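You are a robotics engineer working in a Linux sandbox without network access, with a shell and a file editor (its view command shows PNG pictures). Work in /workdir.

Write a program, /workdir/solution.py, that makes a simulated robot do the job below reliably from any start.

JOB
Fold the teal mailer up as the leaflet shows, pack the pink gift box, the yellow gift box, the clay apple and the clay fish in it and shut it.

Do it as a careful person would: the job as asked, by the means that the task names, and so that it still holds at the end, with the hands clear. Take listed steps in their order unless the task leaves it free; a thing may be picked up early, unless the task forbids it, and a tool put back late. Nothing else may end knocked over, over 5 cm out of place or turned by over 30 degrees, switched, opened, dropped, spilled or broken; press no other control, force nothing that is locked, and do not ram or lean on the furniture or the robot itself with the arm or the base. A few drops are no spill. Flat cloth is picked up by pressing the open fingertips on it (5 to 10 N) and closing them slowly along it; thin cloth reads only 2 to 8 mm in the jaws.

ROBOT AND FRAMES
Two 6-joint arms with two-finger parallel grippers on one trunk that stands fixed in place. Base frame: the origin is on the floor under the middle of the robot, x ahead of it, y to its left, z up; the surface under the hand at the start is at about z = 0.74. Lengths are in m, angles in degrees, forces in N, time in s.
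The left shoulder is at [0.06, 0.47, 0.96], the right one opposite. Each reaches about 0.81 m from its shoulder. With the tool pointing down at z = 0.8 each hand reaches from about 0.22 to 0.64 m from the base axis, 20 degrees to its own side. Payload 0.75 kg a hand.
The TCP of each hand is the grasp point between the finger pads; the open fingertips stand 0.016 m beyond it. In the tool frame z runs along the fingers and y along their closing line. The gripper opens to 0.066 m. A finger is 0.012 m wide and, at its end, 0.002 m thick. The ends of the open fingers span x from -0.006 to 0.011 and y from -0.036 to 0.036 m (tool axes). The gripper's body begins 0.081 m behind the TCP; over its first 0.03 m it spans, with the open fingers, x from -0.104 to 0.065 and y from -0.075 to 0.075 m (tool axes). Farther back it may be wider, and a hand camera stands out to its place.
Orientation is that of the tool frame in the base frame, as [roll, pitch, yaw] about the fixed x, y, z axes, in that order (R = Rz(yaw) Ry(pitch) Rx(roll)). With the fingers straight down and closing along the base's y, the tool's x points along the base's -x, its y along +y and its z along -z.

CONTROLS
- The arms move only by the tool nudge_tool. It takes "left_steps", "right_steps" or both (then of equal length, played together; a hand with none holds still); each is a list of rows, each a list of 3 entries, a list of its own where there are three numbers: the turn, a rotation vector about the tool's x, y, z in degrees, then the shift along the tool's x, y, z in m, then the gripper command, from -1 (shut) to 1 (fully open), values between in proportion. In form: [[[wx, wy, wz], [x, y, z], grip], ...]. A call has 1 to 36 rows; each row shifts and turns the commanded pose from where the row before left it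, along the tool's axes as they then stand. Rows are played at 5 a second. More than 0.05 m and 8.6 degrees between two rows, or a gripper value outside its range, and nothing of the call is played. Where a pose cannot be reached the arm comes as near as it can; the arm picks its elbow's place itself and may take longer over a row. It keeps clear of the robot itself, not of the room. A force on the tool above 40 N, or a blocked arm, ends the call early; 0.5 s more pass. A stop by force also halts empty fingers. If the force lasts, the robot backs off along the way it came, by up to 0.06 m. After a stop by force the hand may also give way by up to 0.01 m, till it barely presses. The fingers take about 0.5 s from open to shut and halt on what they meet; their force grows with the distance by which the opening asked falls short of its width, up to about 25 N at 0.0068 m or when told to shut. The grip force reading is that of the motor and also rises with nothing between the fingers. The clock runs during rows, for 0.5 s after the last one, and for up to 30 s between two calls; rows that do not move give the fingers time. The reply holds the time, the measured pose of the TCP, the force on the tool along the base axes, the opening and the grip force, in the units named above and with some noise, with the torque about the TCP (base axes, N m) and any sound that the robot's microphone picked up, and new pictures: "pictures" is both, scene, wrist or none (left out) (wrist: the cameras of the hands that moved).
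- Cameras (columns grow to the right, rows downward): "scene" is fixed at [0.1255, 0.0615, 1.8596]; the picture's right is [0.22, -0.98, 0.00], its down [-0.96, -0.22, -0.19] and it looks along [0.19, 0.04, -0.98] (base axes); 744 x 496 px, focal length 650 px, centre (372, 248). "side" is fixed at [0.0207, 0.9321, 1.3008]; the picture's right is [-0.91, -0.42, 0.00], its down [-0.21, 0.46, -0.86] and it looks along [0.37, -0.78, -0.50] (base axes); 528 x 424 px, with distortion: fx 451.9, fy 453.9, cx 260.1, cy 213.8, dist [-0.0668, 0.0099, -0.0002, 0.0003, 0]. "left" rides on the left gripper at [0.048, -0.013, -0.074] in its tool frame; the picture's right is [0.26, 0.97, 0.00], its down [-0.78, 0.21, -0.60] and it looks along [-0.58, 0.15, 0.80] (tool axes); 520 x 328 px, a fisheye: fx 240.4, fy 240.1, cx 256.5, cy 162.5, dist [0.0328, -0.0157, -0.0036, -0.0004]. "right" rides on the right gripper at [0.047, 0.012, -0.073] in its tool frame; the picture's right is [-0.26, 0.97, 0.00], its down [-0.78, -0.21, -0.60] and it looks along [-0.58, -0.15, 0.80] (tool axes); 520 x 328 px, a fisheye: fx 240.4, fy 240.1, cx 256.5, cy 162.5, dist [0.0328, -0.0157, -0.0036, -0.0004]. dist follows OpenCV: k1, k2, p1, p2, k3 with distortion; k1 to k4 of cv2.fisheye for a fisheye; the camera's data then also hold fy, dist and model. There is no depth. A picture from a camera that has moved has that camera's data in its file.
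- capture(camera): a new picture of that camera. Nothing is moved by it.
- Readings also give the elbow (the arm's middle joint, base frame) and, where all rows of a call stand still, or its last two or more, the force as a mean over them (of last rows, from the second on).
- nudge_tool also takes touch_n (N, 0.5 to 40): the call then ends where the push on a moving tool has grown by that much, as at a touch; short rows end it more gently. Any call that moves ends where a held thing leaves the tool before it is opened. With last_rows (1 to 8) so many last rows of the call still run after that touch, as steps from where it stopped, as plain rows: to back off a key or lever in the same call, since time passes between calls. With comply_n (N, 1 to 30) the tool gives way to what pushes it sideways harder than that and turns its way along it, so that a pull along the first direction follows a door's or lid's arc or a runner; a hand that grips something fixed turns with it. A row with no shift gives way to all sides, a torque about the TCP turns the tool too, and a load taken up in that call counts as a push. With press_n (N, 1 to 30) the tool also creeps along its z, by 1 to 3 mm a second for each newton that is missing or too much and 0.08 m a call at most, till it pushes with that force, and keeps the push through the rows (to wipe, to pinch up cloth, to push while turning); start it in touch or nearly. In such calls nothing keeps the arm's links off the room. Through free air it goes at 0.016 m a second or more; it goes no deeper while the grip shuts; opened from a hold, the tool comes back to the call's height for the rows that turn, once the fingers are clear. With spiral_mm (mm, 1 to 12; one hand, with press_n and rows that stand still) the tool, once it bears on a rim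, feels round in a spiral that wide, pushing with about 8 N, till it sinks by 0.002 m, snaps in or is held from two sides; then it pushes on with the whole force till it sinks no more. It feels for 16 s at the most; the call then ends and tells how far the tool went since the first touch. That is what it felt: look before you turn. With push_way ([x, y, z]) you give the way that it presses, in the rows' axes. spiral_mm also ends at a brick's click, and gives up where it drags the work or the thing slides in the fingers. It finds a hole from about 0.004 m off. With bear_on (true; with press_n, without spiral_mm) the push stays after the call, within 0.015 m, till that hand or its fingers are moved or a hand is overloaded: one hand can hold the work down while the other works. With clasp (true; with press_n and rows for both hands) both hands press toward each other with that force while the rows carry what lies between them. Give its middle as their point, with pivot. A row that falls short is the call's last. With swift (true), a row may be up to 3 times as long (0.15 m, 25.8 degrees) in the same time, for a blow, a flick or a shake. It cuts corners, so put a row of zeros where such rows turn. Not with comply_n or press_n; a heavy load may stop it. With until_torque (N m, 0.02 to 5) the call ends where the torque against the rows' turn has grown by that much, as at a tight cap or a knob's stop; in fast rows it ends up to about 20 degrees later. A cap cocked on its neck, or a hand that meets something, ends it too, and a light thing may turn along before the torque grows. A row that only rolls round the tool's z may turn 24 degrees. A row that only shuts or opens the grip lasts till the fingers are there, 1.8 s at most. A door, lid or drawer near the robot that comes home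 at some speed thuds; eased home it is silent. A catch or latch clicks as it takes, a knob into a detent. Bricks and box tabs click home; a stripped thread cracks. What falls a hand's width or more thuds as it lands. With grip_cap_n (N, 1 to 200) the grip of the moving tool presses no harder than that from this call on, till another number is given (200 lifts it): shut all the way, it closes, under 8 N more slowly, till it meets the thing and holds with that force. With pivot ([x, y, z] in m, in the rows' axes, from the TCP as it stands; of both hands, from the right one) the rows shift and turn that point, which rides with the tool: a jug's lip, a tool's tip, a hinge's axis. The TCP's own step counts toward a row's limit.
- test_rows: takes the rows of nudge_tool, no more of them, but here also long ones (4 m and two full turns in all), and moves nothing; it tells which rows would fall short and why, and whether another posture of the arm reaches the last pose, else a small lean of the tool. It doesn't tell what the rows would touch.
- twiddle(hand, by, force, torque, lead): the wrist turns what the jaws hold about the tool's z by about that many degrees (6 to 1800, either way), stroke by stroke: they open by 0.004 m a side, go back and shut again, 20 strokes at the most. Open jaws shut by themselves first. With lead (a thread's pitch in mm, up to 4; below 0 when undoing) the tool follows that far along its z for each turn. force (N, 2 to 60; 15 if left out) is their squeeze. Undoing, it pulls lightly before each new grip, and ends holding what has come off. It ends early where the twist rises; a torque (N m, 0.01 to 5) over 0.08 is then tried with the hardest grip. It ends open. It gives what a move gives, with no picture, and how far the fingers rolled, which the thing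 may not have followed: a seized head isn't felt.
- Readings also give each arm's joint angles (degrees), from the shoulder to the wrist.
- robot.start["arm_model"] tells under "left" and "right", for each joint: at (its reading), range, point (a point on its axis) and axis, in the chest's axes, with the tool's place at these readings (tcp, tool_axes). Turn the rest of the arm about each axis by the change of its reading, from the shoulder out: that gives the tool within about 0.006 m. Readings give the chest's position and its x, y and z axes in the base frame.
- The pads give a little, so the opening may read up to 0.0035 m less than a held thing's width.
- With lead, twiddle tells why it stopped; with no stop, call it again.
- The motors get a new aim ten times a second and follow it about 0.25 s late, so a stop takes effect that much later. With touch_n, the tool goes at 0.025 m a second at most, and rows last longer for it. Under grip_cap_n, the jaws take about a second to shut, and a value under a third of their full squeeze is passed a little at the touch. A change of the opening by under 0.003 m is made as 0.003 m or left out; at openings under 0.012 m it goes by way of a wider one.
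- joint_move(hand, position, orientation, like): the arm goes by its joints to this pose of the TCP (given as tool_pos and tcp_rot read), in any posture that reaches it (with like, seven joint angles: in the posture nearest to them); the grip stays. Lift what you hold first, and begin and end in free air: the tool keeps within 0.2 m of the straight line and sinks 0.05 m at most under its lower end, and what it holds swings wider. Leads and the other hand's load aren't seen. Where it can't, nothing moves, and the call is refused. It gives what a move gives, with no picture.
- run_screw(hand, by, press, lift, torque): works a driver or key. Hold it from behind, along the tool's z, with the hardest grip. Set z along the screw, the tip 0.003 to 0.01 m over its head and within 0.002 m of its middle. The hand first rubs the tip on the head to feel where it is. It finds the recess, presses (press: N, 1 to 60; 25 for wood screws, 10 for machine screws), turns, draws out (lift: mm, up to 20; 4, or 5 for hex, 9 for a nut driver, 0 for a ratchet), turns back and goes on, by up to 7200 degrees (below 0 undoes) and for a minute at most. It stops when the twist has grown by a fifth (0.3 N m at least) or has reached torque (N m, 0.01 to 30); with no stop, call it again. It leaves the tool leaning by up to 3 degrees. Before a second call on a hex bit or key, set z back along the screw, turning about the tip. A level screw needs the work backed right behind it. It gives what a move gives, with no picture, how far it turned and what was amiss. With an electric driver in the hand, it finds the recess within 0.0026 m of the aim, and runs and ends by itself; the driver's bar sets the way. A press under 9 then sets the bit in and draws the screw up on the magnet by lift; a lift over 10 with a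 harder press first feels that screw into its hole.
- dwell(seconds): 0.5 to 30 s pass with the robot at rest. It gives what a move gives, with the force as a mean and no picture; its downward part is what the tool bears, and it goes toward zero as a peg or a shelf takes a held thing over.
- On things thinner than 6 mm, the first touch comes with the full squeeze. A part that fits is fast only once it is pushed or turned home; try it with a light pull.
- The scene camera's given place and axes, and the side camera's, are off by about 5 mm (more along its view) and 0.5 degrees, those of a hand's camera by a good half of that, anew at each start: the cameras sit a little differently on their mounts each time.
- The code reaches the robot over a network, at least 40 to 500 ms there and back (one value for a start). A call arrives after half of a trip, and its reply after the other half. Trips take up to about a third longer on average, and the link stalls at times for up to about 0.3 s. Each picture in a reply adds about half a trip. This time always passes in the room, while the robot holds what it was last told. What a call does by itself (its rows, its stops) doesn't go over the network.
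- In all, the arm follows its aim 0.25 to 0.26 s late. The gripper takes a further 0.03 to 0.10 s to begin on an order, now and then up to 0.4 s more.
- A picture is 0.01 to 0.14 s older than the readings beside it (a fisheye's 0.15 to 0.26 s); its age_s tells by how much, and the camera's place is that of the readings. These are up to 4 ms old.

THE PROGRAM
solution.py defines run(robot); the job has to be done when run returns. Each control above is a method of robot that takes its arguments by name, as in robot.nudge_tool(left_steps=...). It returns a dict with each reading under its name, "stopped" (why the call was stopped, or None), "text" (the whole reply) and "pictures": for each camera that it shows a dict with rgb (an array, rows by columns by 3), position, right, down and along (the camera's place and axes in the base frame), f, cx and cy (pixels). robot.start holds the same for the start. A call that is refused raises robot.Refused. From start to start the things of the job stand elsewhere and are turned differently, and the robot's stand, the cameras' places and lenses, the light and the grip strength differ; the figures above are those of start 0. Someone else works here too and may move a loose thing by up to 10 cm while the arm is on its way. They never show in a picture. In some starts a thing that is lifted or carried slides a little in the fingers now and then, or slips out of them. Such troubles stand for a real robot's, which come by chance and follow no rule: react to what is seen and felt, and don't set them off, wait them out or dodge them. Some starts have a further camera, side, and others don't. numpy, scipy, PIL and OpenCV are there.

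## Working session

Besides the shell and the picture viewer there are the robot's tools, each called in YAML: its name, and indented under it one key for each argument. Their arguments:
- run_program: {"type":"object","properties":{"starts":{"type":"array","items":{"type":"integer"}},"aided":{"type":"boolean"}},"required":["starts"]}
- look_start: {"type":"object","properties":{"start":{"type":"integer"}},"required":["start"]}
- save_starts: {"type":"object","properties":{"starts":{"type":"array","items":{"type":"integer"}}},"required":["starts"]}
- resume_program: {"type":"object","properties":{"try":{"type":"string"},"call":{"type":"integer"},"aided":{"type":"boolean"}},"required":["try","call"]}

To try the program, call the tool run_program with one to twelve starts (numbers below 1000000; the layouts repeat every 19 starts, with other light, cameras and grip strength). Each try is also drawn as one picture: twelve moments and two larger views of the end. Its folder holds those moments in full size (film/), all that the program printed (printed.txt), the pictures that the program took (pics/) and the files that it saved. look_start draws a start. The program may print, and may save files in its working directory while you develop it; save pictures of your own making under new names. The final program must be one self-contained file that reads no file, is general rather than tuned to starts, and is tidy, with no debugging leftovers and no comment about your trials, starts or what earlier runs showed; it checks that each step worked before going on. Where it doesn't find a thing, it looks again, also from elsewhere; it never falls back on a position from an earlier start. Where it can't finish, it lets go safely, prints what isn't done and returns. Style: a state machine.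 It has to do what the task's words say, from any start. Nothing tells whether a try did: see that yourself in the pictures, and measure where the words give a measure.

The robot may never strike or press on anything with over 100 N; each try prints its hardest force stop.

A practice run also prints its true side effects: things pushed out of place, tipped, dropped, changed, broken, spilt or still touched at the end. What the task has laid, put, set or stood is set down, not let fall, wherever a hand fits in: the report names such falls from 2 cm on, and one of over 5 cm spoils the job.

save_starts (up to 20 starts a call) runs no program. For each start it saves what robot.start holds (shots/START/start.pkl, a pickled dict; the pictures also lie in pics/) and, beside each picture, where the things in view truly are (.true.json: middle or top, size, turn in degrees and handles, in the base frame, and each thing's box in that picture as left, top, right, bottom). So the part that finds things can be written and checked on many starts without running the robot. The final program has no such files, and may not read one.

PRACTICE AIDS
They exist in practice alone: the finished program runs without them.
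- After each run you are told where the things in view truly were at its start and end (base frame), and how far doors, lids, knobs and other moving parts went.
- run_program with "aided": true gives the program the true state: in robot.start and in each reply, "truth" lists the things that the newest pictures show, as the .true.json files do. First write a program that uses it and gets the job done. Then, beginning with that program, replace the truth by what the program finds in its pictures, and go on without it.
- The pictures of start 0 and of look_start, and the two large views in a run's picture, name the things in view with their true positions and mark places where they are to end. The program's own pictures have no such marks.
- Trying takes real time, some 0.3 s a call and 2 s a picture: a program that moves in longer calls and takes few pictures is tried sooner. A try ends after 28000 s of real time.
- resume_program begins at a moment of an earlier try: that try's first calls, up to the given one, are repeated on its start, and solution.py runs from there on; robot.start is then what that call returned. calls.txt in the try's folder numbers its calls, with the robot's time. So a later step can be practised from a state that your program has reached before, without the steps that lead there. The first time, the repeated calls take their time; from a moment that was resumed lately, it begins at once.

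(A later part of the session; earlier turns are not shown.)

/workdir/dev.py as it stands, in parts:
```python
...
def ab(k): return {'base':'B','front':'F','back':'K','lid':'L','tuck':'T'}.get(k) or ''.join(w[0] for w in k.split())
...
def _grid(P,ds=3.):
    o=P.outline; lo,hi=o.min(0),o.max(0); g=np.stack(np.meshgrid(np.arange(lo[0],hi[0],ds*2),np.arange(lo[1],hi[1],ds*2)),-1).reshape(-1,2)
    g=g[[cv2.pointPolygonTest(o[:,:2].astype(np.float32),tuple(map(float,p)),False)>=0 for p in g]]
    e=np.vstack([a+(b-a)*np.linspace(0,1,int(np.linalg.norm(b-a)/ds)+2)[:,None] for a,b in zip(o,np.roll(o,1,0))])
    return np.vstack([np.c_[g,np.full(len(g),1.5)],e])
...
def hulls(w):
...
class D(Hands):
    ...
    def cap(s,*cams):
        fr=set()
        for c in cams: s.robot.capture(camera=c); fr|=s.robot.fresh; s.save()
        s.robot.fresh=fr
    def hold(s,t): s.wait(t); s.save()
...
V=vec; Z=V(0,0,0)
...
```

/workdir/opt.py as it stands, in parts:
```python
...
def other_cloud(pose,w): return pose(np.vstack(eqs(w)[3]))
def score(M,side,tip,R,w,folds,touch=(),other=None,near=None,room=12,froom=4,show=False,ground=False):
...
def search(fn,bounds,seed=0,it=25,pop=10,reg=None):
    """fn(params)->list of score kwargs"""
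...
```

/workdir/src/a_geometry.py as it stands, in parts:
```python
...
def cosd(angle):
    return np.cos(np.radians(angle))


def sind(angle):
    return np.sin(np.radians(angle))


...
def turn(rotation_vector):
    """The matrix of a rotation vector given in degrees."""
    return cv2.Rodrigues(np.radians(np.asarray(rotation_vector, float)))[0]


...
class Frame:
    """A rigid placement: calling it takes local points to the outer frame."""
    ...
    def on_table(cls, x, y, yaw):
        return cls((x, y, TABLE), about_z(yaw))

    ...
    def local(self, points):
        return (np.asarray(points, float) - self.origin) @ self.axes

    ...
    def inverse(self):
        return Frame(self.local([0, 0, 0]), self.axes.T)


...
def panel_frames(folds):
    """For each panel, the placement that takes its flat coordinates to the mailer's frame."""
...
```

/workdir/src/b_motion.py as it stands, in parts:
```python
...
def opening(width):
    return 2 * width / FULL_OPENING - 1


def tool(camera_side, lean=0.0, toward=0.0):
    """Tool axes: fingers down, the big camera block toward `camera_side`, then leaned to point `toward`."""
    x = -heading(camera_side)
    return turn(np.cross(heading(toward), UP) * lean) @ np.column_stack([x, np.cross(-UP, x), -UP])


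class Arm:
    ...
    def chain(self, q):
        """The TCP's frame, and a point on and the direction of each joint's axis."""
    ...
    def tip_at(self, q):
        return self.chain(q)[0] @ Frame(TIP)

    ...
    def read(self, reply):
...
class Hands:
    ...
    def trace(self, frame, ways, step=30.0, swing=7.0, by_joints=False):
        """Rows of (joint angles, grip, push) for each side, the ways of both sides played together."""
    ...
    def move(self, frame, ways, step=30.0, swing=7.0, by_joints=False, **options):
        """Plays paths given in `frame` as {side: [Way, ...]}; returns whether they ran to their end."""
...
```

```bash
cd /workdir; ./lg "" 200 | grep -v '^      R'; ./pv right 3 0.8
```

```text
/workdir/runs/032_start14
M[333, 8, 741] y-89 t0 F=82 lbe=-1 rbe=-1 rw=2
83 up L[-170,-9,104] e[0,3,4] F[0,-1,0] w66 R[216,40,151] e[1,0,1] F[0,-1,-1] w66  
85 over R[176,1,100] e[1,1,0] F[1,-2,-2] w0 L[-175,3,103] e[0,3,3] F[1,1,0] w0  
86 dn R[141,0,5] e[1,0,2] F[9,-6,12] w0 L[-142,2,6] e[-2,2,3] F[-8,-7,14] w0  
87 drag R[140,0,5] e[0,0,2] F[-1,-4,5] w0 L[-140,4,7] e[0,4,4] F[0,-2,4] w0  
88 up R[189,1,111] e[-1,1,1] F[-1,1,0] w0 L[-189,1,113] e[1,1,3] F[1,0,0] w0 | M[371,0,742] y-90 t0 rbe=-1 rw=2  
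93 a L[-37,-17,128] e[-2,3,-2] F[-1,-1,-1] w64 R[186,86,98] e[-1,-1,-2] F[0,0,0] w0  
94 dn L[-39,-21,1] e[-4,-1,-2] F[-14,-9,22] w64 R[134,79,18] e[2,4,2] F[2,-1,1] w0  
95 ear40 R[124,36,16] e[-3,-1,0] F[1,4,-2] w0 | M[334,-109,741] y-133 t0 K=93 F=114 lbe=-1 lfe=1 L=15 rbe=-1  
97 ear80 R[107,29,19] e[4,10,3] F[3,2,0] w0  
98 ear120 R[95,49,19] e[22,28,3] F[9,3,2] w0  
99 ear148 R[77,64,21] e[22,31,5] F[6,4,4] w0 | M[334,-106,741] y-133 t0 K=122 F=116 lbe=2 lfe=3 L=8  
102 back R[160,8,41] e[-2,1,1] F[-1,3,-2] w0 | M[324,-113,741] y-146 t0 K=80 F=100 lbe=1 lfe=2 L=12 rbe=-1 rw=1  
104 go R[151,-65,29] e[0,0,0] F[-2,3,-4] w0 ['the left wrist leant on something, up to 7 N', 'stopped in row 8 (right hand): the force on the tool passed its limit at 55 N (the readings are from after
105 ear40 R[131,-38,16] e[4,-2,0] F[3,0,-1] w0 | M[335,-68,742] y-172 t0 K=97 F=106 lbe=-1 lfe=1 rbe=-1 rw=1  
107 ear80 R[111,-20,14] e[8,-2,-2] F[6,0,0] w0  
108 ear120 R[98,-6,13] e[26,14,-3] F[23,-4,10] w0  
109 ear148 R[97,-3,13] e[0,0,0] F[5,-1,6] w0 | M[343,-45,743] y-175 t1 K=131 F=116 lbe=-1 lfe=1 L=-13 rbe=-1 rfe=5 ['stopped in row 4 (right hand): the force on the tool passed its limit at 42 N (the 
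112 back R[160,-8,42] e[-3,-1,2] F[0,-1,-1] w0 | M[340,-68,741] y180 t0 K=78 F=89 lbe=-1 lfe=1 L=-1 rbe=-1 rw=1 T=-1  
```

View /workdir/runs/032_start14/film.png

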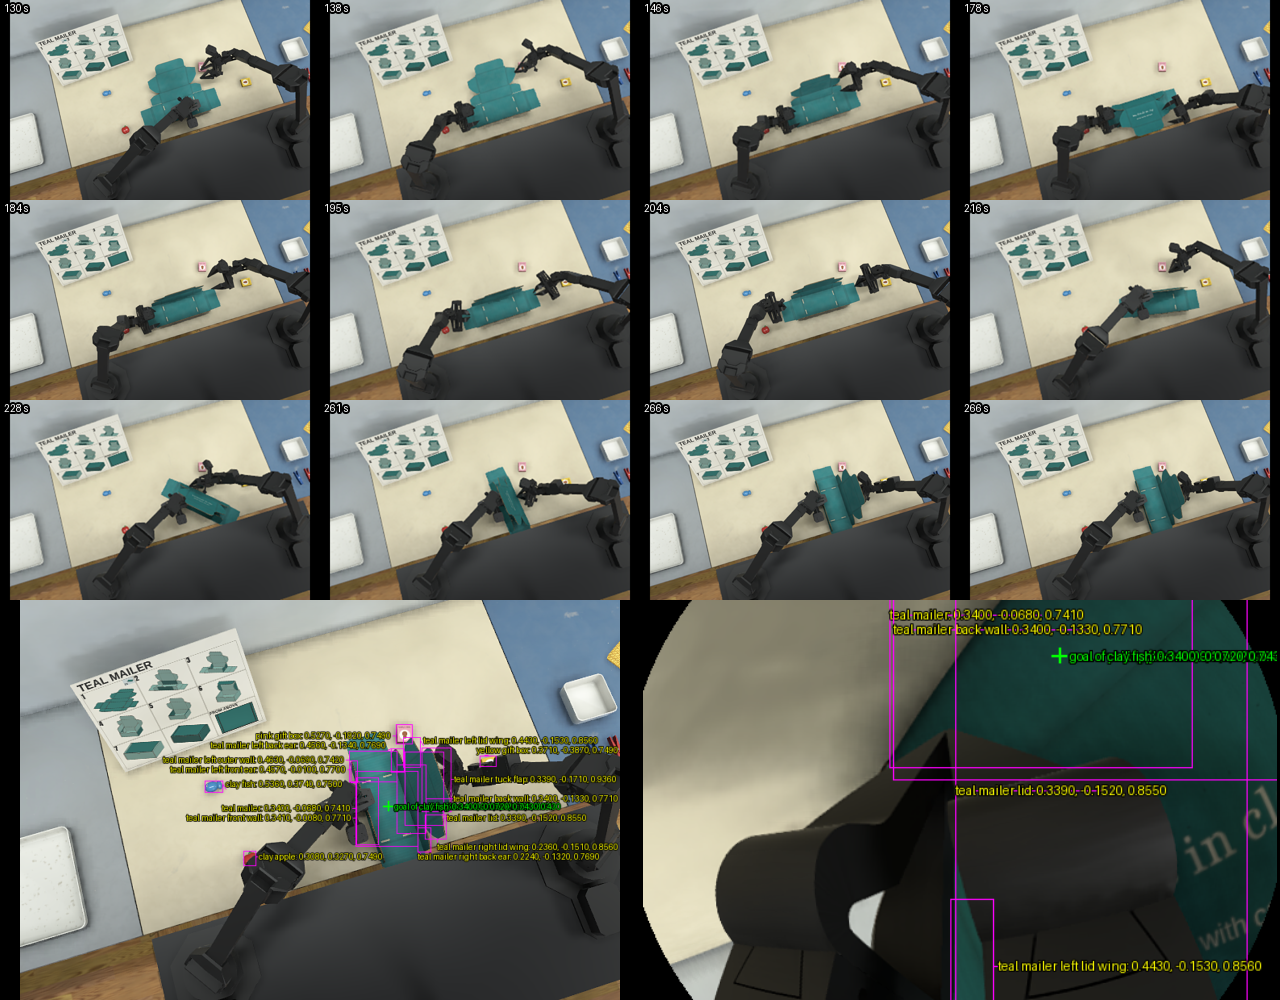

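```bash
cd /workdir; cat >> dev.py <<'E'

# ---- path-wide clearance check (dry runs)
G4={k:_grid(P,4.) for k,P in PANELS.items()}; _E={}
def eqs(w):
    w=round(w)
    if w not in _E:
        H=hulls(w); E=[np.unique(e.round(4),axis=0) for e,_ in H.values()]
        _E[w]=(list(H),np.vstack(E),np.cumsum([0]+[len(e) for e in E[:-1]]),[p for _,p in H.values()])
    return _E[w]
def gaps(pose,w,P):
    """(parts x) least distance and index of the nearest point"""
    names,E,idx,_=eqs(w); L=pose.local(P); m=np.flatnonzero((np.abs(L[:,0]+20)<125)&(np.abs(L[:,1])<110)&(L[:,2]<35))
    if not len(m): return np.full(len(names),35.),np.zeros(len(names),int)
    d=np.maximum.reduceat(L[m]@E[:,:3].T+E[:,3],idx,axis=1); return np.minimum(d.min(0),35),m[d.argmin(0)]
def sweep(s,rows,M,fo0,fo1,lim=7,flim=0):
    n=len(next(iter(rows.values()))); worst={}; I=M.inverse()
    def note(k,d,i):
        if d<worst.get(k,(1e9,))[0]: worst[k]=(d,i)
    for i in range(n):
        t=i/max(n-1,1); F=panel_frames({k:fo0.get(k,0)+(fo1.get(k,0)-fo0.get(k,0))*t for k in {*fo0,*fo1}})
        P=np.vstack([F[k](G4[k]) for k in PANELS]); who=np.concatenate([[ab(k)]*len(G4[k]) for k in PANELS])
        st={k:(rows[k][i] if k in rows else (a.aim,a.grip)) for k,a in s.arms.items()}
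        pose={k:I@s.arms[k].tip_at(st[k][0]) for k in st}; W={k:(st[k][1]+1)*33 for k in st}
        for k in st:
            h='R' if k>0 else 'L'; names,_,_,pts=eqs(W[k]); d,j=gaps(pose[k],W[k],P)
            for nm,x,y,p in zip(names,d,j,pts):
                note((h,nm,who[y]),x-1.5,i); w=M(pose[k](p))
                if not nm.startswith('fin'): note((h,nm,'table'),w[:,2].min()-TABLE,i)
                note((h,nm,'stand'),np.maximum(w[:,0]-180,w[:,2]-833).min()-8,i)
            pt=I(s.arms[k].chain(st[k][0])[1]); seg=pt[2]+(pt[3]-pt[2])*np.linspace(0,1,12)[:,None]
            note((h,'forearm','card'),np.linalg.norm(P[::5,None]-seg,axis=2).min()-45,i)
            m=np.ptp(s.arms[k].range,axis=1)/2-np.abs(st[k][0]-s.arms[k].range.mean(1)); note((h,'joint',str(m.argmin())),m.min()-1,i)
        d,_=gaps(pose[1],W[1],pose[-1](np.vstack(eqs(W[-1])[3])))
        for nm,x in zip(eqs(W[1])[0],d): note(('R',nm,'hand'),x-3,i)
    return ' '.join('%s.%s/%s:%.0f@%d'%(*k,d,i) for k,(d,i) in sorted(worst.items(),key=lambda x:x[1][0]) if d<(flim if k[1].startswith('fin') and k[2] not in('hand','stand') else lim))+' [%d]'%n
_dry0=dry
def dry(run):
    def mv(s,tag,ways,cap=None,fo=None,**kw):
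        f0=dict(s.v.setdefault('fo',{})); s.v['fo'].update(fo or {})
        rows=s.trace(s.F,ways,**{k:v for k,v in kw.items() if k in('step','swing','by_joints')})
        print(tag,sweep(s,rows,s.F,f0,s.v['fo']),*[rows[k][-1][0].round().astype(int).tolist() for k in rows]); return s.move(s.F,ways,**kw)
    def go(r): D.mv=mv; D.chk=lambda s,folds=None,**k:s.v.setdefault('fo',{}).update(folds or {}); run(r)
    _dry0(go)
_mv0=D.mv
def _mv(s,tag,ways,fo=None,**kw):
    s.v.setdefault('fo',{}).update(fo or {}); return _mv0(s,tag,ways,**kw)
D.mv=_mv
def MR(s,R): return np.diag([s,1,1])@R@np.diag([1,s,1])
E
cat > solution.py <<'E'
import sys; sys.path.insert(0,'/workdir')
from dev import *
def run(robot):
    d=D(robot,14,('032',92)); d.re(); d.v['fo']={'front':82,'lid':5,'back':80}
    for s in(1,):
        S=V(s,1,1)
        def ear(e,a,z=16,push=0,r=44):
            along=V(cosd(a),-e*sind(a),0); n=V(sind(a),e*cosd(a),0)
            o=[np.interp(a,[0,148],k) for k in (((151,88),(45,50),(195,168)) if e>0 else ((124,150),(50,42),(157,168)))]
            return Way(S*(V(90,63*e,z)+along*r+n*5),MR(s,tool(*o)),SHUT,-S*n*push)
        d.mv('out',{-s:[Way(S*V(-240,-20,130))],s:[Way(S*V(240,20,130))]})
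        d.mv('a',{-s:[Way(S*V(-240,-30,130),MR(s,tool(270)),OPEN)],s:[ear(1,-12,100,r=130)]},by_joints=True)
        d.mv('b',{-s:[Way(S*V(-35,-20,100))]})
        d.mv('dn',{-s:[Way(S*V(-35,-20,20)),Way(S*V(-35,-20,3),push=V(0,0,-20))],s:[ear(1,-12,30,r=90),ear(1,-12)]},step=20)
        for e in(1,-1):
            nm='%s %s ear'%(SIDES[s],ENDS[e])
            if e<0: d.mv('go',{s:[ear(e,-15,30,r=90),ear(e,-15)]},step=25)
            for A_ in((0,20,40),(60,80),(100,120),(135,148)):
                d.mv('ear%d'%A_[-1],{s:[ear(e,a,push=2.5) for a in A_]},step=8,cap=SIDES[s] if A_[-1] in(40,148) else None,fo={nm:min(143,A_[-1])})
            d.hold(8)
            d.mv('back',{s:[ear(e,a) for a in(120,95,70)]},step=15,fo={nm:84})
            d.mv('back',{s:[ear(e,40,40,r=90)]},step=15,cap=SIDES[s])
        d.cap('side','scene')
if __name__=='__main__': dry(run)
E
sed -n 88,93p runs/032_start14/calls.txt | cut -c1-80; python3 solution.py
```

```text
88 204.1 s nudge_tool
89 204.4 s capture
90 204.8 s capture
91 205.3 s capture
92 213.6 s nudge_tool
93 216.1 s nudge_toolTraceback (most recent call last):
  File "/workdir/solution.py", line 24, in <module>
    if __name__=='__main__': dry(run)
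                             ~~~^^^^^
  File "/workdir/dev.py", line 168, in dry
    _dry0(go)
    ~~~~~^^^^
  File "/workdir/dev.py", line 119, in dry
    run(DryBot())
    ~~~^^^^^^^^^^
  File "/workdir/dev.py", line 167, in go
    def go(r): D.mv=mv; D.chk=lambda s,folds=None,**k:s.v.setdefault('fo',{}).update(folds or {}); run(r)
                                                                                                   ~~~^^^
  File "/workdir/solution.py", line 4, in run
    d=D(robot,14,('032',92)); d.re(); d.v['fo']={'front':82,'lid':5,'back':80}
  File "/workdir/dev.py", line 68, in __init__
    H=pickle.load(open(glob.glob('/workdir/runs/%s*/hist.pkl'%resume[0])[0],'rb')); d=H[resume[1]]
                                                                                      ~^^^^^^^^^^^
KeyError: 92
```

```bash
cd /workdir; sed -i "s/('032',92)/('032',91)/" solution.py; python3 solution.py
```

```text
out  [3] [22, 6, 126, 41, 45, 83] [20, 11, 117, 39, 48, 84]
a  [41] [40, 9, 113, 0, 58, -140] [14, 34, 92, 51, 66, -75]
b  [8] [56, 40, 69, 0, 71, -124]
dn  [9] [56, 49, 72, 0, 59, -124] [24, 46, 89, 59, 54, -77]
ear40  [7] [27, 41, 103, 73, 46, -75]
ear80  [5] [32, 39, 109, 87, 39, -71]
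ear120 R.fin+1/rbe:-1@4 [5] [37, 39, 109, 100, 34, -64]
ear148 R.fin-1/rbe:-3@4 R.fin+1/rbe:-2@1 [5] [39, 41, 107, 108, 31, -58]
back R.fin-1/rbe:-3@0 R.fin+1/rbe:-1@0 [7] [31, 39, 108, 84, 41, -72]
back  [5] [24, 32, 114, 73, 46, -80]
go R.fish/stand:-2@5 R.rail/stand:6@6 [8] [48, 29, 140, 157, 41, -142]
ear40  [7] [41, 30, 132, 140, 33, -136]
ear80  [5] [42, 32, 124, 127, 28, -128]
ear120  [5] [45, 33, 118, 116, 23, -120]
ear148 R.fin+1/rfe:-4@4 R.fin-1/rfe:-2@4 [5] [48, 34, 116, 110, 21, -116]
back R.fin+1/rfe:-4@0 R.fin-1/rfe:-2@0 [7] [41, 31, 126, 130, 29, -130]
back  [5] [32, 25, 133, 123, 33, -126]
```

```bash
cd /workdir; sed -i "s/ear(e,-15,30,r=90),ear(e,-15)/ear(e,20,30,r=75),ear(e,-10,20,r=66),ear(e,-12)/" solution.py; python3 solution.py | grep go
```

```text
go  [8] [47, 29, 140, 157, 40, -142]
```

resume_program:
  try: "032_start14"
  call: 91
  aided: true

```text
start 14: the program ran to its end; ended at 273 s after 28 calls; force stops 1, the hardest at 40 N; side effects: mailer is still touched; picture: runs/033_start14/film.png
truly, at the start (base frame, m): teal mailer middle [0.339, 0.064, 0.741], turned -83.0 degrees; pink gift box middle [0.525, -0.199, 0.749], turned 72.0 degrees; teal mailer inside top [0.343, 0.064, 0.743], turned -83.0 degrees; yellow gift box middle [0.371, -0.387, 0.749], turned -4.0 degrees; clay apple middle [0.308, 0.327, 0.749], turned -77.0 degrees; clay fish middle [0.536, 0.374, 0.75], turned 1.0 degrees; teal mailer left back ear middle [0.413, 0.189, 0.741], turned to 0.0 degrees (shut 90.0, open 0.0); teal mailer left inner wall middle [0.318, 0.251, 0.741], turned to 0.0 degrees (shut 90.0, open 0.0); teal mailer left wall top middle [0.321, 0.219, 0.741], turned to 0.0 degrees (shut 90.0, open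 0.0); teal mailer left outer wall middle [0.325, 0.186, 0.741], turned to -0.0 degrees (shut 90.0, open 0.0); teal mailer left lid wing middle [0.503, 0.187, 0.741], turned to 0.0 degrees (shut 90.0, open 0.0); teal mailer right front ear middle [0.266, -0.062, 0.741], turned to -0.0 degrees (shut 90.0, open 0.0); teal mailer right outer wall middle [0.353, -0.059, 0.741], turned to -0.0 degrees (shut 90.0, open 0.0); teal mailer right wall top middle [0.357, -0.091, 0.741], turned to 0.0 degrees (shut 90.0, open 0.0); teal mailer back wall middle [0.427, 0.074, 0.741], turned to -0.0 degrees (shut 90.0, open 0.0); teal mailer right inner wall middle [0.36, -0.123, 0.741], turned to 0.0 degrees (shut 90.0, open 0.0)
truly, at the end (base frame, m): teal mailer middle [0.348, 0.066, 0.741], turned -103.0 degrees; pink gift box middle [0.527, -0.182, 0.749], turned 73.0 degrees; teal mailer inside top [0.352, 0.065, 0.743], turned -103.0 degrees; yellow gift box middle [0.371, -0.387, 0.749], turned -4.0 degrees; clay apple middle [0.308, 0.327, 0.749], turned -77.0 degrees; clay fish middle [0.536, 0.374, 0.75], turned 1.0 degrees; teal mailer back wall middle [0.412, 0.052, 0.77], turned to 77.7 degrees (shut 90.0, open 0.0); teal mailer front wall middle [0.287, 0.08, 0.77], turned to 81.6 degrees (shut 90.0, open 0.0); teal mailer right inner wall middle [0.307, -0.118, 0.742], turned to -0.0 degrees (shut 90.0, open 0.0); teal mailer right outer wall middle [0.322, -0.054, 0.741], turned to -0.0 degrees (shut 90.0, open 0.0); teal mailer right back ear middle [0.384, -0.061, 0.77], turned to 6.3 degrees (shut 90.0, open 0.0); teal mailer right front ear middle [0.261, -0.033, 0.769], turned to -0.6 degrees (shut 90.0, open 0.0); teal mailer right wall top middle [0.314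, -0.086, 0.742], turned to 0.3 degrees (shut 90.0, open 0.0); teal mailer lid middle [0.415, 0.051, 0.857], turned to 15.3 degrees (shut 90.0, open 0.0); teal mailer right lid wing middle [0.392, -0.05, 0.858], turned to 0.6 degrees (shut 90.0, open 0.0); teal mailer left outer wall middle [0.375, 0.186, 0.741], turned to -0.0 degrees (shut 90.0, open 0.0)
truly, parts that move: teal mailer left back ear turns from 90 (shut) to 0 (open) degrees: 0 at the start, -1.4 to 0 on the way, -1.4 at the end; teal mailer left inner wall turns from 90 (shut) to 0 (open) degrees: 0 at the start, 0 to 0 on the way, -0 at the end; teal mailer left wall top turns from 90 (shut) to 0 (open) degrees: 0 at the start, 0 to 0.6 on the way, 0.6 at the end; teal mailer left outer wall turns from 90 (shut) to 0 (open) degrees: -0 at the start, -0 to -0 on the way, -0 at the end; teal mailer left lid wing turns from 90 (shut) to 0 (open) degrees: 0 at the start, 0 to 0 on the way, 0 at the end; teal mailer right front ear turns from 90 (shut) to 0 (open) degrees: -0 at the start, -0.7 to -0 on the way, -0.6 at the end; teal mailer right outer wall turns from 90 (shut) to 0 (open) degrees: -0 at the start, -0 to -0 on the way, -0 at the end; teal mailer right wall top turns from 90 (shut) to 0 (open) degrees: 0 at the start, 0 to 0.3 on the way, 0.3 at the end
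```

```bash
cd /workdir; ./lg "" 200 | grep -v '^      R'; ./pv right 3 0.8
```

```text
/workdir/runs/033_start14
92 out L[-240,-18,134] e[0,2,4] F[1,4,0] w0 R[239,18,129] e[-1,-2,-1] F[1,-2,-2] w0  
94 a L[-241,-30,129] e[-1,0,-1] F[-2,-2,-2] w64 R[215,93,99] e[-1,-2,-1] F[1,-2,0] w0  
95 b L[-37,-21,98] e[-2,-1,-2] F[-5,-4,0] w64  
96 dn L[-38,-21,4] e[0,0,0] F[3,1,2] w64 R[160,83,17] e[0,0,0] F[-3,7,-5] w0 ['stopped in row 8 (left hand): the force on the tool passed its limit at 40 N (the readings are from after the stop); the 
97 ear40 R[124,34,21] e[-3,-4,5] F[-1,5,-4] w0 | M[358,18,741] y-97 t0 K=79 F=82 lbe=-1 rbe=9 rw=1  
99 ear80 R[101,20,23] e[-2,-1,7] F[-1,5,-3] w0  
100 ear120 R[74,24,23] e[1,1,7] F[0,0,0] w0  
101 ear148 R[59,38,23] e[4,3,7] F[2,0,-1] w0 | M[350,65,741] y-101 t0 K=77 F=82 L=15 rbe=6  
104 back R[111,21,22] e[1,-2,6] F[1,-1,0] w0  
105 back R[162,10,48] e[0,1,8] F[-1,4,0] w0 | M[348,66,741] y-103 t0 K=78 F=82 L=15 rbe=6  
107 go R[136,-78,22] e[4,-1,6] F[2,-2,0] w0  
108 ear40 R[129,-35,23] e[2,3,7] F[0,0,-1] w0 | M[348,66,741] y-103 t0 K=78 F=82 L=15 rbe=6  
110 ear80 R[102,-23,22] e[0,-2,6] F[0,0,-3] w0  
111 ear120 R[70,-28,22] e[-2,-6,6] F[0,0,-2] w0  
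112 ear148 R[54,-45,20] e[-2,-9,4] F[1,0,0] w0 | M[348,66,741] y-103 t0 K=78 F=82 L=15 rbe=6  
115 back R[110,-22,25] e[0,1,9] F[0,0,-1] w0  
116 back R[162,-9,49] e[0,0,9] F[0,1,0] w0 | M[348,66,741] y-103 t0 K=78 F=82 L=15 rbe=6  
```

```bash
cd /workdir; cat >> dev.py <<'E'
def _press(s,side,force):
    a=s.arms[side]; a.aim=a.joints+a.offsets
    return s.mv('press',{side:[Way(push=(s.F.axes.T@a.push+force)/2),Way(push=force),Way()]})
D.press=_press
E
cat > solution.py <<'E'
import sys; sys.path.insert(0,'/workdir')
from dev import *
def run(robot):
    d=D(robot,14,('033',92)); d.re(); d.v['fo']={'front':82,'lid':15,'back':78}
    for s in(1,-1):
        S=V(s,1,1)
        def ear(e,a,z=16,push=0,r=44):
            along=V(cosd(a),-e*sind(a),0); n=V(sind(a),e*cosd(a),0)
            o=[np.interp(a,[0,148],k) for k in (((151,88),(45,50),(195,168)) if e>0 else ((124,150),(50,42),(157,168)))]
            return Way(S*(V(90,63*e,z)+along*r+n*5),MR(s,tool(*o)),SHUT,-S*n*push)
        d.mv('a',{-s:[Way(S*V(-240,-20,130),MR(s,tool(0,35,0)),opening(50))],s:[ear(1,-12,100,r=130)]},by_joints=True)
        d.mv('b',{-s:[Way(S*V(-10,-14,100))]})
        d.mv('dn',{-s:[Way(S*V(-10,-8,20)),Way(S*V(-10,-8,5),push=V(0,0,-5))],s:[ear(1,-12,30,r=90),ear(1,-12)]},step=20)
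        d.press(-s,V(0,0,-20))
        for e in(1,-1):
            nm='%s %s ear'%(SIDES[s],ENDS[e])
            if e<0: d.mv('go',{s:[ear(e,20,30,r=75),ear(e,-10,20,r=66),ear(e,-12)]},step=25)
            for A_ in((0,20,40),(60,80),(100,120),(135,148)):
                d.mv('ear%d'%A_[-1],{s:[ear(e,a,push=2.5) for a in A_]},step=8,cap=SIDES[s] if A_[-1] in(40,148) else None,fo={nm:min(143,A_[-1])})
            d.hold(8)
            d.mv('back',{s:[ear(e,a) for a in(120,95,70)]},step=15,fo={nm:84})
            d.mv('back',{s:[ear(e,40,40,r=90)]},step=15,cap=SIDES[s])
        d.mv('up',{-s:[Way(S*V(-10,-14,100),push=Z),Way(S*V(-240,-20,130))],s:[Way(S*V(240,0,130))]},cap='scene'); d.re()
if __name__=='__main__': dry(run)
E
python3 solution.py
```

```text
a  [30] [20, 6, 127, 49, 45, -105] [14, 34, 92, 51, 66, -75]
b L.rail2/T:0@8 L.rail/T:1@8 [9] [49, 30, 94, 41, 35, -72]
dn L.rail2/L:-1@5 L.rail/L:-1@5 L.fin-1/B:-0@8 L.rail2/T:-0@2 L.rail/T:1@1 [9] [48, 43, 94, 56, 27, -89] [24, 46, 89, 59, 54, -77]
press L.rail2/L:-1@1 L.fin-1/B:-0@0 L.rail/L:0@1 [4] [48, 43, 94, 56, 27, -89]
ear40 L.rail2/L:-1@0 L.fin-1/B:-0@0 L.rail/L:0@0 [7] [27, 41, 103, 73, 46, -75]
ear80 L.rail2/L:-1@0 L.fin-1/B:-0@0 L.rail/L:0@0 [5] [32, 39, 109, 87, 39, -71]
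ear120 R.fin+1/rbe:-1@4 L.rail2/L:-1@0 L.fin-1/B:-0@0 L.rail/L:0@0 [5] [37, 39, 109, 100, 34, -64]
ear148 R.fin-1/rbe:-2@4 R.fin+1/rbe:-2@2 L.rail2/L:-1@0 L.fin-1/B:-0@0 L.rail/L:0@0 [5] [39, 41, 107, 108, 31, -58]
back R.fin-1/rbe:-2@0 R.fin+1/rbe:-2@1 L.rail2/L:-1@0 L.fin-1/B:-0@0 L.rail/L:0@0 [7] [31, 39, 108, 84, 41, -72]
back L.rail2/L:-1@0 L.fin-1/B:-0@0 L.rail/L:0@0 [5] [24, 32, 114, 73, 46, -80]
go L.rail2/L:-1@0 L.fin-1/B:-0@0 L.rail/L:0@0 [8] [47, 29, 140, 157, 40, -142]
ear40 L.rail2/L:-1@0 L.fin-1/B:-0@0 L.rail/L:0@0 [7] [41, 30, 132, 140, 33, -136]
ear80 L.rail2/L:-1@0 L.fin-1/B:-0@0 L.rail/L:0@0 [5] [42, 32, 124, 127, 28, -128]
ear120 L.rail2/L:-1@0 L.fin-1/B:-0@0 L.rail/L:0@0 [5] [45, 33, 118, 116, 23, -120]
ear148 R.fin+1/rfe:-4@4 R.fin-1/rfe:-2@4 L.rail2/L:-1@0 L.fin-1/B:-0@0 L.rail/L:0@0 [5] [48, 34, 116, 110, 21, -116]
back R.fin+1/rfe:-4@0 R.fin-1/rfe:-2@0 L.rail2/L:-1@0 L.fin-1/B:-0@0 L.rail/L:0@0 [7] [41, 31, 126, 130, 29, -130]
back L.rail2/L:-1@0 L.fin-1/B:-0@0 L.rail/L:0@0 [5] [32, 25, 133, 123, 33, -126]
up L.rail2/L:-1@0 L.fin-1/B:-0@0 L.rail2/T:0@3 L.rail/L:0@0 L.rail/T:1@3 [13] [20, 6, 127, 49, 45, -105] [17, 5, 137, 85, 36, -96]
a  [9] [20, 6, 127, 49, 45, -105] [14, 34, 92, 51, 66, -75]
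b R.rail2/T:0@8 R.rail/T:1@8 [9] [49, 30, 94, 41, 35, -72]
dn R.fish/rfe:-7@8 R.rail2/L:-1@5 R.rail/L:-1@5 R.rail2/T:-0@2 R.rail/T:1@1 [9] [48, 43, 94, 56, 27, -89] [24, 46, 89, 59, 54, -77]
press R.fish/rfe:-7@1 R.rail2/L:-1@0 R.rail/L:0@0 [4] [48, 43, 94, 56, 27, -89]
ear40 R.fish/rfe:-7@0 R.rail2/L:-1@0 R.rail/L:0@0 [7] [27, 41, 103, 73, 46, -75]
ear80 R.fish/rfe:-7@0 R.rail2/L:-1@0 R.rail/L:0@0 [5] [32, 39, 109, 87, 39, -71]
ear120 R.fish/rfe:-7@0 L.fin-1/lbe:-1@3 R.rail2/L:-1@0 R.rail/L:0@0 [5] [37, 39, 109, 100, 34, -64]
ear148 R.fish/rfe:-7@0 L.fin+1/lbe:-3@3 L.fin-1/lbe:-3@4 R.rail2/L:-1@0 R.rail/L:0@0 [5] [39, 41, 107, 108, 31, -58]
back R.fish/rfe:-7@0 L.fin-1/lbe:-3@0 L.fin+1/lbe:-2@0 R.rail2/L:-1@0 R.rail/L:0@0 [7] [31, 39, 108, 84, 41, -72]
back R.fish/rfe:-7@0 R.rail2/L:-1@0 R.rail/L:0@0 [5] [24, 32, 114, 73, 46, -80]
go R.fish/rfe:-7@0 R.rail2/L:-1@0 R.rail/L:0@0 [8] [47, 29, 140, 157, 40, -142]
ear40 R.fish/rfe:-7@0 R.rail2/L:-1@0 R.rail/L:0@0 [7] [41, 30, 132, 140, 33, -136]
ear80 R.fish/rfe:-7@0 R.rail2/L:-1@0 R.rail/L:0@0 [5] [42, 32, 124, 127, 28, -128]
ear120 R.fish/rfe:-7@0 R.rail2/L:-1@0 R.rail/L:0@0 [5] [45, 33, 118, 116, 23, -120]
ear148 R.fish/rfe:-7@0 L.fin-1/lfe:-4@4 L.fin+1/lfe:-2@4 R.rail2/L:-1@0 R.rail/L:0@0 [5] [48, 34, 116, 110, 21, -116]
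back R.fish/rfe:-7@0 L.fin-1/lfe:-4@0 L.fin+1/lfe:-2@0 R.rail2/L:-1@0 R.rail/L:0@0 [7] [41, 31, 126, 130, 29, -130]
back R.fish/rfe:-7@0 R.rail2/L:-1@0 R.rail/L:0@0 [5] [32, 25, 133, 123, 33, -126]
up R.fish/rfe:-7@0 R.rail2/L:-1@0 R.rail2/T:0@3 R.rail/L:0@0 R.rail/T:1@3 [13] [20, 6, 127, 49, 45, -105] [17, 5, 137, 85, 36, -96]
```

```bash
cd /workdir; python3 - <<'E'
s=open('solution.py').read()
s=s.replace("MR(s,tool(0,35,0)),opening(50)","MR(s,tool(270)),opening(56)").replace("V(-10,-14,100)","V(-35,-22,100)").replace("V(-10,-8,20)","V(-35,-22,20)").replace("V(-10,-8,5)","V(-35,-22,3)").replace("V(0,0,-20))\n","V(0,0,-18))\n").replace("V(-240,-20,130)","V(-240,-30,130)")
open('solution.py','w').write(s)
E
python3 solution.py | sed 's/[LR].fin[+-]1\/B:-0@[0-9]*//g' | cut -c1-120 | awk 'NF>9'
```

```text
a  [41] [40, 9, 113, 0, 58, -140] [14, 34, 92, 51, 66, -75]
dn  [9] [57, 48, 73, 0, 59, -123] [24, 46, 89, 59, 54, -77]
ear148 R.fin-1/rbe:-2@4 R.fin+1/rbe:-2@2  [5] [39, 41, 107, 108, 31, -58]
back R.fin-1/rbe:-2@0 R.fin+1/rbe:-2@1  [7] [31, 39, 108, 84, 41, -72]
ear148 R.fin+1/rfe:-4@4 R.fin-1/rfe:-2@4  [5] [48, 34, 116, 110, 21, -116]
back R.fin+1/rfe:-4@0 R.fin-1/rfe:-2@0  [7] [41, 31, 126, 130, 29, -130]
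up  [12] [40, 9, 113, 0, 58, -140] [17, 5, 137, 85, 36, -96]
a  [23] [40, 9, 113, 0, 58, -140] [14, 34, 92, 51, 66, -75]
dn  [9] [57, 48, 73, 0, 59, -123] [24, 46, 89, 59, 54, -77]
ear148 L.fin+1/lbe:-3@3 L.fin-1/lbe:-3@4 [5] [39, 41, 107, 108, 31, -58]
back L.fin-1/lbe:-3@0 L.fin+1/lbe:-2@0 [7] [31, 39, 108, 84, 41, -72]
ear148 L.fin-1/lfe:-4@4 L.fin+1/lfe:-2@4 [5] [48, 34, 116, 110, 21, -116]
back L.fin-1/lfe:-4@0 L.fin+1/lfe:-2@0 [7] [41, 31, 126, 130, 29, -130]
up  [12] [40, 9, 113, 0, 58, -140] [17, 5, 137, 85, 36, -96]
```

resume_program:
  try: "033_start14"
  call: 92
  aided: true

```text
start 14: the program ran to its end; ended at 344 s after 55 calls; force stops 0; side effects: none; picture: runs/034_start14/film.png
truly, at the start (base frame, m): teal mailer middle [0.339, 0.064, 0.741], turned -83.0 degrees; pink gift box middle [0.525, -0.199, 0.749], turned 72.0 degrees; teal mailer inside top [0.343, 0.064, 0.743], turned -83.0 degrees; yellow gift box middle [0.371, -0.387, 0.749], turned -4.0 degrees; clay apple middle [0.308, 0.327, 0.749], turned -77.0 degrees; clay fish middle [0.536, 0.374, 0.75], turned 1.0 degrees; teal mailer left back ear middle [0.413, 0.189, 0.741], turned to 0.0 degrees (shut 90.0, open 0.0); teal mailer left inner wall middle [0.318, 0.251, 0.741], turned to 0.0 degrees (shut 90.0, open 0.0); teal mailer left wall top middle [0.321, 0.219, 0.741], turned to 0.0 degrees (shut 90.0, open 0.0); teal mailer left outer wall middle [0.325, 0.186, 0.741], turned to -0.0 degrees (shut 90.0, open 0.0); teal mailer left lid wing middle [0.503, 0.187, 0.741], turned to 0.0 degrees (shut 90.0, open 0.0); teal mailer right front ear middle [0.266, -0.062, 0.741], turned to -0.0 degrees (shut 90.0, open 0.0); teal mailer right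 outer wall middle [0.353, -0.059, 0.741], turned to -0.0 degrees (shut 90.0, open 0.0); teal mailer right wall top middle [0.357, -0.091, 0.741], turned to 0.0 degrees (shut 90.0, open 0.0); teal mailer back wall middle [0.427, 0.074, 0.741], turned to -0.0 degrees (shut 90.0, open 0.0); teal mailer right inner wall middle [0.36, -0.123, 0.741], turned to 0.0 degrees (shut 90.0, open 0.0)
truly, at the end (base frame, m): teal mailer middle [0.368, 0.002, 0.741], turned -90.0 degrees; pink gift box middle [0.527, -0.182, 0.749], turned 73.0 degrees; teal mailer inside top [0.372, 0.002, 0.743], turned -90.0 degrees; yellow gift box middle [0.371, -0.387, 0.749], turned -4.0 degrees; clay apple middle [0.308, 0.327, 0.749], turned -77.0 degrees; clay fish middle [0.536, 0.374, 0.75], turned 1.0 degrees; teal mailer right inner wall middle [0.367, -0.186, 0.742], turned to -0.0 degrees (shut 90.0, open 0.0); teal mailer left inner wall middle [0.369, 0.19, 0.742], turned to -0.0 degrees (shut 90.0, open 0.0); teal mailer right lid wing middle [0.438, -0.102, 0.857], turned to 1.4 degrees (shut 90.0, open 0.0); teal mailer right wall top middle [0.367, -0.154, 0.742], turned to 0.3 degrees (shut 90.0, open 0.0); teal mailer left lid wing middle [0.44, 0.105, 0.857], turned to 0.0 degrees (shut 90.0, open 0.0); teal mailer left wall top middle [0.368, 0.158, 0.742], turned to 0.5 degrees (shut 90.0, open 0.0); teal mailer right front ear middle [0.323, -0.089, 0.777], turned to 87.7 degrees (shut 90.0, open 0.0); teal mailer right outer wall middle [0.367, -0.121, 0.742], turned to 0.0 degrees (shut 90.0, open 0.0); teal mailer left outer wall middle [0.368, 0.125, 0.742], turned to 0.0 degrees (shut 90.0, open 0.0); teal mailer right back ear middle [0.408, -0.087, 0.775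], turned to 94.1 degrees (shut 90.0, open 0.0)
truly, parts that move: teal mailer left back ear turns from 90 (shut) to 0 (open) degrees: 0 at the start, -1.4 to 153.4 on the way, 91.3 at the end; teal mailer left inner wall turns from 90 (shut) to 0 (open) degrees: 0 at the start, 0 to 0 on the way, -0 at the end; teal mailer left wall top turns from 90 (shut) to 0 (open) degrees: 0 at the start, 0 to 0.6 on the way, 0.5 at the end; teal mailer left outer wall turns from 90 (shut) to 0 (open) degrees: -0 at the start, -0 to -0 on the way, 0 at the end; teal mailer left lid wing turns from 90 (shut) to 0 (open) degrees: 0 at the start, 0 to 0 on the way, 0 at the end; teal mailer right front ear turns from 90 (shut) to 0 (open) degrees: -0 at the start, -0.7 to 149.6 on the way, 87.7 at the end; teal mailer right outer wall turns from 90 (shut) to 0 (open) degrees: -0 at the start, -0 to -0 on the way, 0 at the end; teal mailer right wall top turns from 90 (shut) to 0 (open) degrees: 0 at the start, 0 to 0.3 on the way, 0.3 at the end
```

```bash
cd /workdir; ./lg "" 200 | grep -v '^      R'; ./pv right 3 0.8
```

```text
/workdir/runs/034_start14
94 a L[-241,-29,129] e[-1,1,-1] F[-1,-1,-4] w56 R[215,93,98] e[-1,-1,-2] F[0,-2,-2] w0  
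95 b L[-36,-22,98] e[-1,0,-2] F[-2,-2,0] w56  
96 dn L[-36,-21,4] e[-1,1,1] F[-2,-1,7] w56 R[131,75,14] e[-1,-2,-2] F[1,-4,-2] w0  
97 press L[-36,-21,4] e[0,0,0] F[1,1,17] w56  
98 ear40 R[123,37,16] e[-4,-1,0] F[-1,5,-2] w0 | M[371,0,741] y-90 t0 K=81 F=82 rbe=40 rw=2  
100 ear80 R[99,19,17] e[-4,-1,1] F[0,1,-2] w0  
101 ear120 R[71,22,18] e[-2,0,2] F[0,0,-1] w0  
102 ear148 R[56,39,16] e[1,3,0] F[0,2,-2] w0 | M[371,0,741] y-90 t0 K=75 F=82 L=17 rbe=158 rw=2  
105 back R[109,23,17] e[-1,0,1] F[1,-2,0] w0  
106 back R[159,10,42] e[-3,1,2] F[-2,5,-1] w0 | M[371,0,741] y-90 t0 K=75 F=82 rbe=94 rw=2  
108 go R[133,-77,16] e[1,0,0] F[1,0,-2] w0  
109 ear40 R[127,-37,16] e[0,1,0] F[1,1,-2] w0 | M[371,0,741] y-90 t0 K=75 F=83 lbe=-1 rbe=94 rfe=44  
111 ear80 R[101,-22,16] e[-2,-2,0] F[2,-1,0] w0  
112 ear120 R[68,-27,17] e[-4,-5,1] F[0,0,0] w0  
113 ear148 R[55,-38,15] e[-1,-3,-1] F[0,3,-2] w0 | M[371,0,741] y-90 t0 K=75 F=74 lbe=-1 rbe=94 rfe=149  
116 back R[108,-21,18] e[-2,3,2] F[0,1,-1] w0  
117 back R[160,-7,42] e[-2,2,2] F[-1,1,0] w0 | M[371,0,741] y-90 t0 K=75 F=73 rbe=94 rfe=89 rw=2  
119 up L[-239,-28,132] e[1,2,2] F[3,3,0] w56 R[239,-3,132] e[-1,-3,2] F[1,-2,1] w0 | M[369,4,741] y-90 t0 lbe=-1 rw=2  
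121 a R[241,-31,129] e[1,-1,-1] F[0,1,0] w56 L[-215,96,100] e[1,1,0] F[-1,-2,0] w0  
122 b R[36,-20,102] e[1,2,2] F[4,-2,1] w56  
123 dn R[36,-21,2] e[1,1,-1] F[-4,3,3] w56 L[-133,78,16] e[-1,1,0] F[-2,-3,0] w0  
124 press R[36,-21,1] e[0,0,0] F[-4,2,17] w56  
125 ear40 L[-124,37,17] e[3,-1,1] F[2,5,-3] w0 | M[369,4,741] y-90 t0 K=81 F=73 lbe=41 rbe=94 rfe=89  
127 ear80 L[-101,21,16] e[2,1,0] F[1,5,-4] w0  
128 ear120 L[-72,24,16] e[0,2,0] F[-1,-2,-1] w0  
129 ear148 L[-56,40,17] e[-1,4,1] F[0,-1,-2] w0 | M[369,4,741] y-90 t0 K=76 F=73 lbe=153 rbe=94 rfe=89  
132 back L[-110,25,18] e[0,2,2] F[0,0,0] w0  
133 back L[-162,11,42] e[0,2,2] F[1,2,-3] w0 | M[369,4,741] y-90 t0 K=76 F=73 lbe=91 rbe=94 rfe=89  
135 go L[-133,-76,15] e[-1,1,-1] F[-1,-2,-1] w0  
136 ear40 L[-128,-37,15] e[-1,2,-1] F[-3,-3,-3] w0 | M[369,4,741] y-90 t0 K=76 F=81 lbe=91 lfe=39 rbe=94 rfe=89  
138 ear80 L[-102,-22,16] e[1,-1,0] F[-3,-3,0] w0  
139 ear120 L[-71,-26,15] e[1,-3,-1] F[-2,-2,-1] w0  
140 ear148 L[-56,-37,14] e[-1,-1,-2] F[-1,1,-3] w0 | M[369,4,741] y-90 t0 K=76 F=70 lbe=91 lfe=149 rbe=94 rfe=89  
143 back L[-109,-21,18] e[0,2,2] F[0,-1,-1] w0  
144 back L[-160,-6,43] e[2,3,3] F[2,2,-2] w0 | M[369,4,741] y-90 t0 K=76 F=70 lbe=91 lfe=89 rbe=94 rfe=89  
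146 up R[239,-29,132] e[-1,1,2] F[-1,2,-2] w56 L[-240,0,134] e[0,0,4] F[-2,-3,2] w0 | M[368,2,741] y-90 t0 rbe=94 rfe=88 rw=1  
```

```bash
cd /workdir
cat > /tmp/o3.py <<'E'
import sys; sys.path.insert(0,'/workdir')
from opt import *
Mf=Frame.on_table(368,0,-90)
fo={'front':76,'back':82,'lid':12,**{f'{a} {b} ear':90 for a in('left','right') for b in('front','back')},'left outer':90,'left top':90,'left inner':90}
for cs,be in((270,22),(90,26)):
    R=turn([be,0,0])@tool(cs,5,180)
    oc=np.vstack([other_cloud(Frame(V(u,-3,z),R),w) for u,z,w in((60,98,60),(42,75,30),(52,62,0),(75,45,40),(90,22,12))])
    for u,z,w,al in((60,98,60,0),(42,75,30,70),(52,62,0,95),(78,38,40,135),(90,22,12,180)):
        f={**fo,'right outer':90,'right top':al/2,'right inner':al/2}
        c,q,o=score(Mf,1,V(u,-3,z),R,w,f,touch=('right inner','right top','right outer')); print(cs,al,round(c),q.round().astype(int),o)
    for seed in(0,1):
        def fn(x): return [dict(M=Mf,side=-1,tip=V(x[2],x[3],4),R=tool(x[0],x[1],x[0]),w=x[4],folds=fo,touch=('base',),other=oc,room=10,ground=True)]
        search(fn,[(-130,130),(-35,50),(-60,10),(-35,35),(24,66)],seed=seed,it=20,pop=8,reg=lambda x:(66-x[4])*.1)
E
time python3 /tmp/o3.py
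```

```text
270 0 115 [  60   28   94  -24   45 -106] {'fin+1/touch': -12}
270 70 78 [  62   33   90  -24   44 -104] {'fin+1/touch': -10}
270 95 0 [  61   33   93  -26   41 -102] {'fin+1/touch': -1}
270 135 0 [  59   33  100  -29   35 -100] {}
270 180 101 [ 58  34 103 -31  32 -97] {'fin-1/card': 0, 'fin-1/touch': -10}
best [43, 19, -57, -7, 38] 298.5
    296 [55, 38, 98, -6, 26, 13] {'fin+1/card': -12, 'root+1/card': 8, 'fin-1/card': 1, 'root-1/card': 8, 'd405/card': 5, 'fish/card': 8, 'rail2/hand': 10}
best [-113, -27, -60, 14, 63] 60.0
    60 [58, 39, 99, -38, 25, -113] {'fin-1/card': -4, 'fin-1/touch': -2, 'rail/hand': 13}
90 0 99 [ 61  28  95 -30  43  80] {'fin-1/touch': -11}
90 70 77 [ 63  33  91 -31  43  82] {'d405/card': 12, 'fin-1/touch': -10}
90 95 0 [ 62  33  94 -33  40  84] {'fin-1/touch': -2}
90 135 0 [ 60  33 101 -37  34  88] {}
90 180 116 [ 59  34 104 -40  31  91] {'fin+1/card': 0, 'fin+1/touch': -11}
best [-113, -28, -60, 23, 61] 66.4
    66 [58, 39, 98, -41, 24, -110] {'fin-1/card': -4, 'root-1/card': 10, 'rail/card': 8, 'fish/card': 10, 'fin-1/touch': -1}
best [-109, -21, -60, 13, 65] 59.6
    59 [57, 40, 93, -24, 33, -123] {'fin-1/card': -3, 'root-1/card': 10, 'fin+1/touch': -3, 'fin-1/touch': -3, 'rail/hand': 12}
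real	0m12.495s
user	0m23.953s
sys	0m0.226s
```

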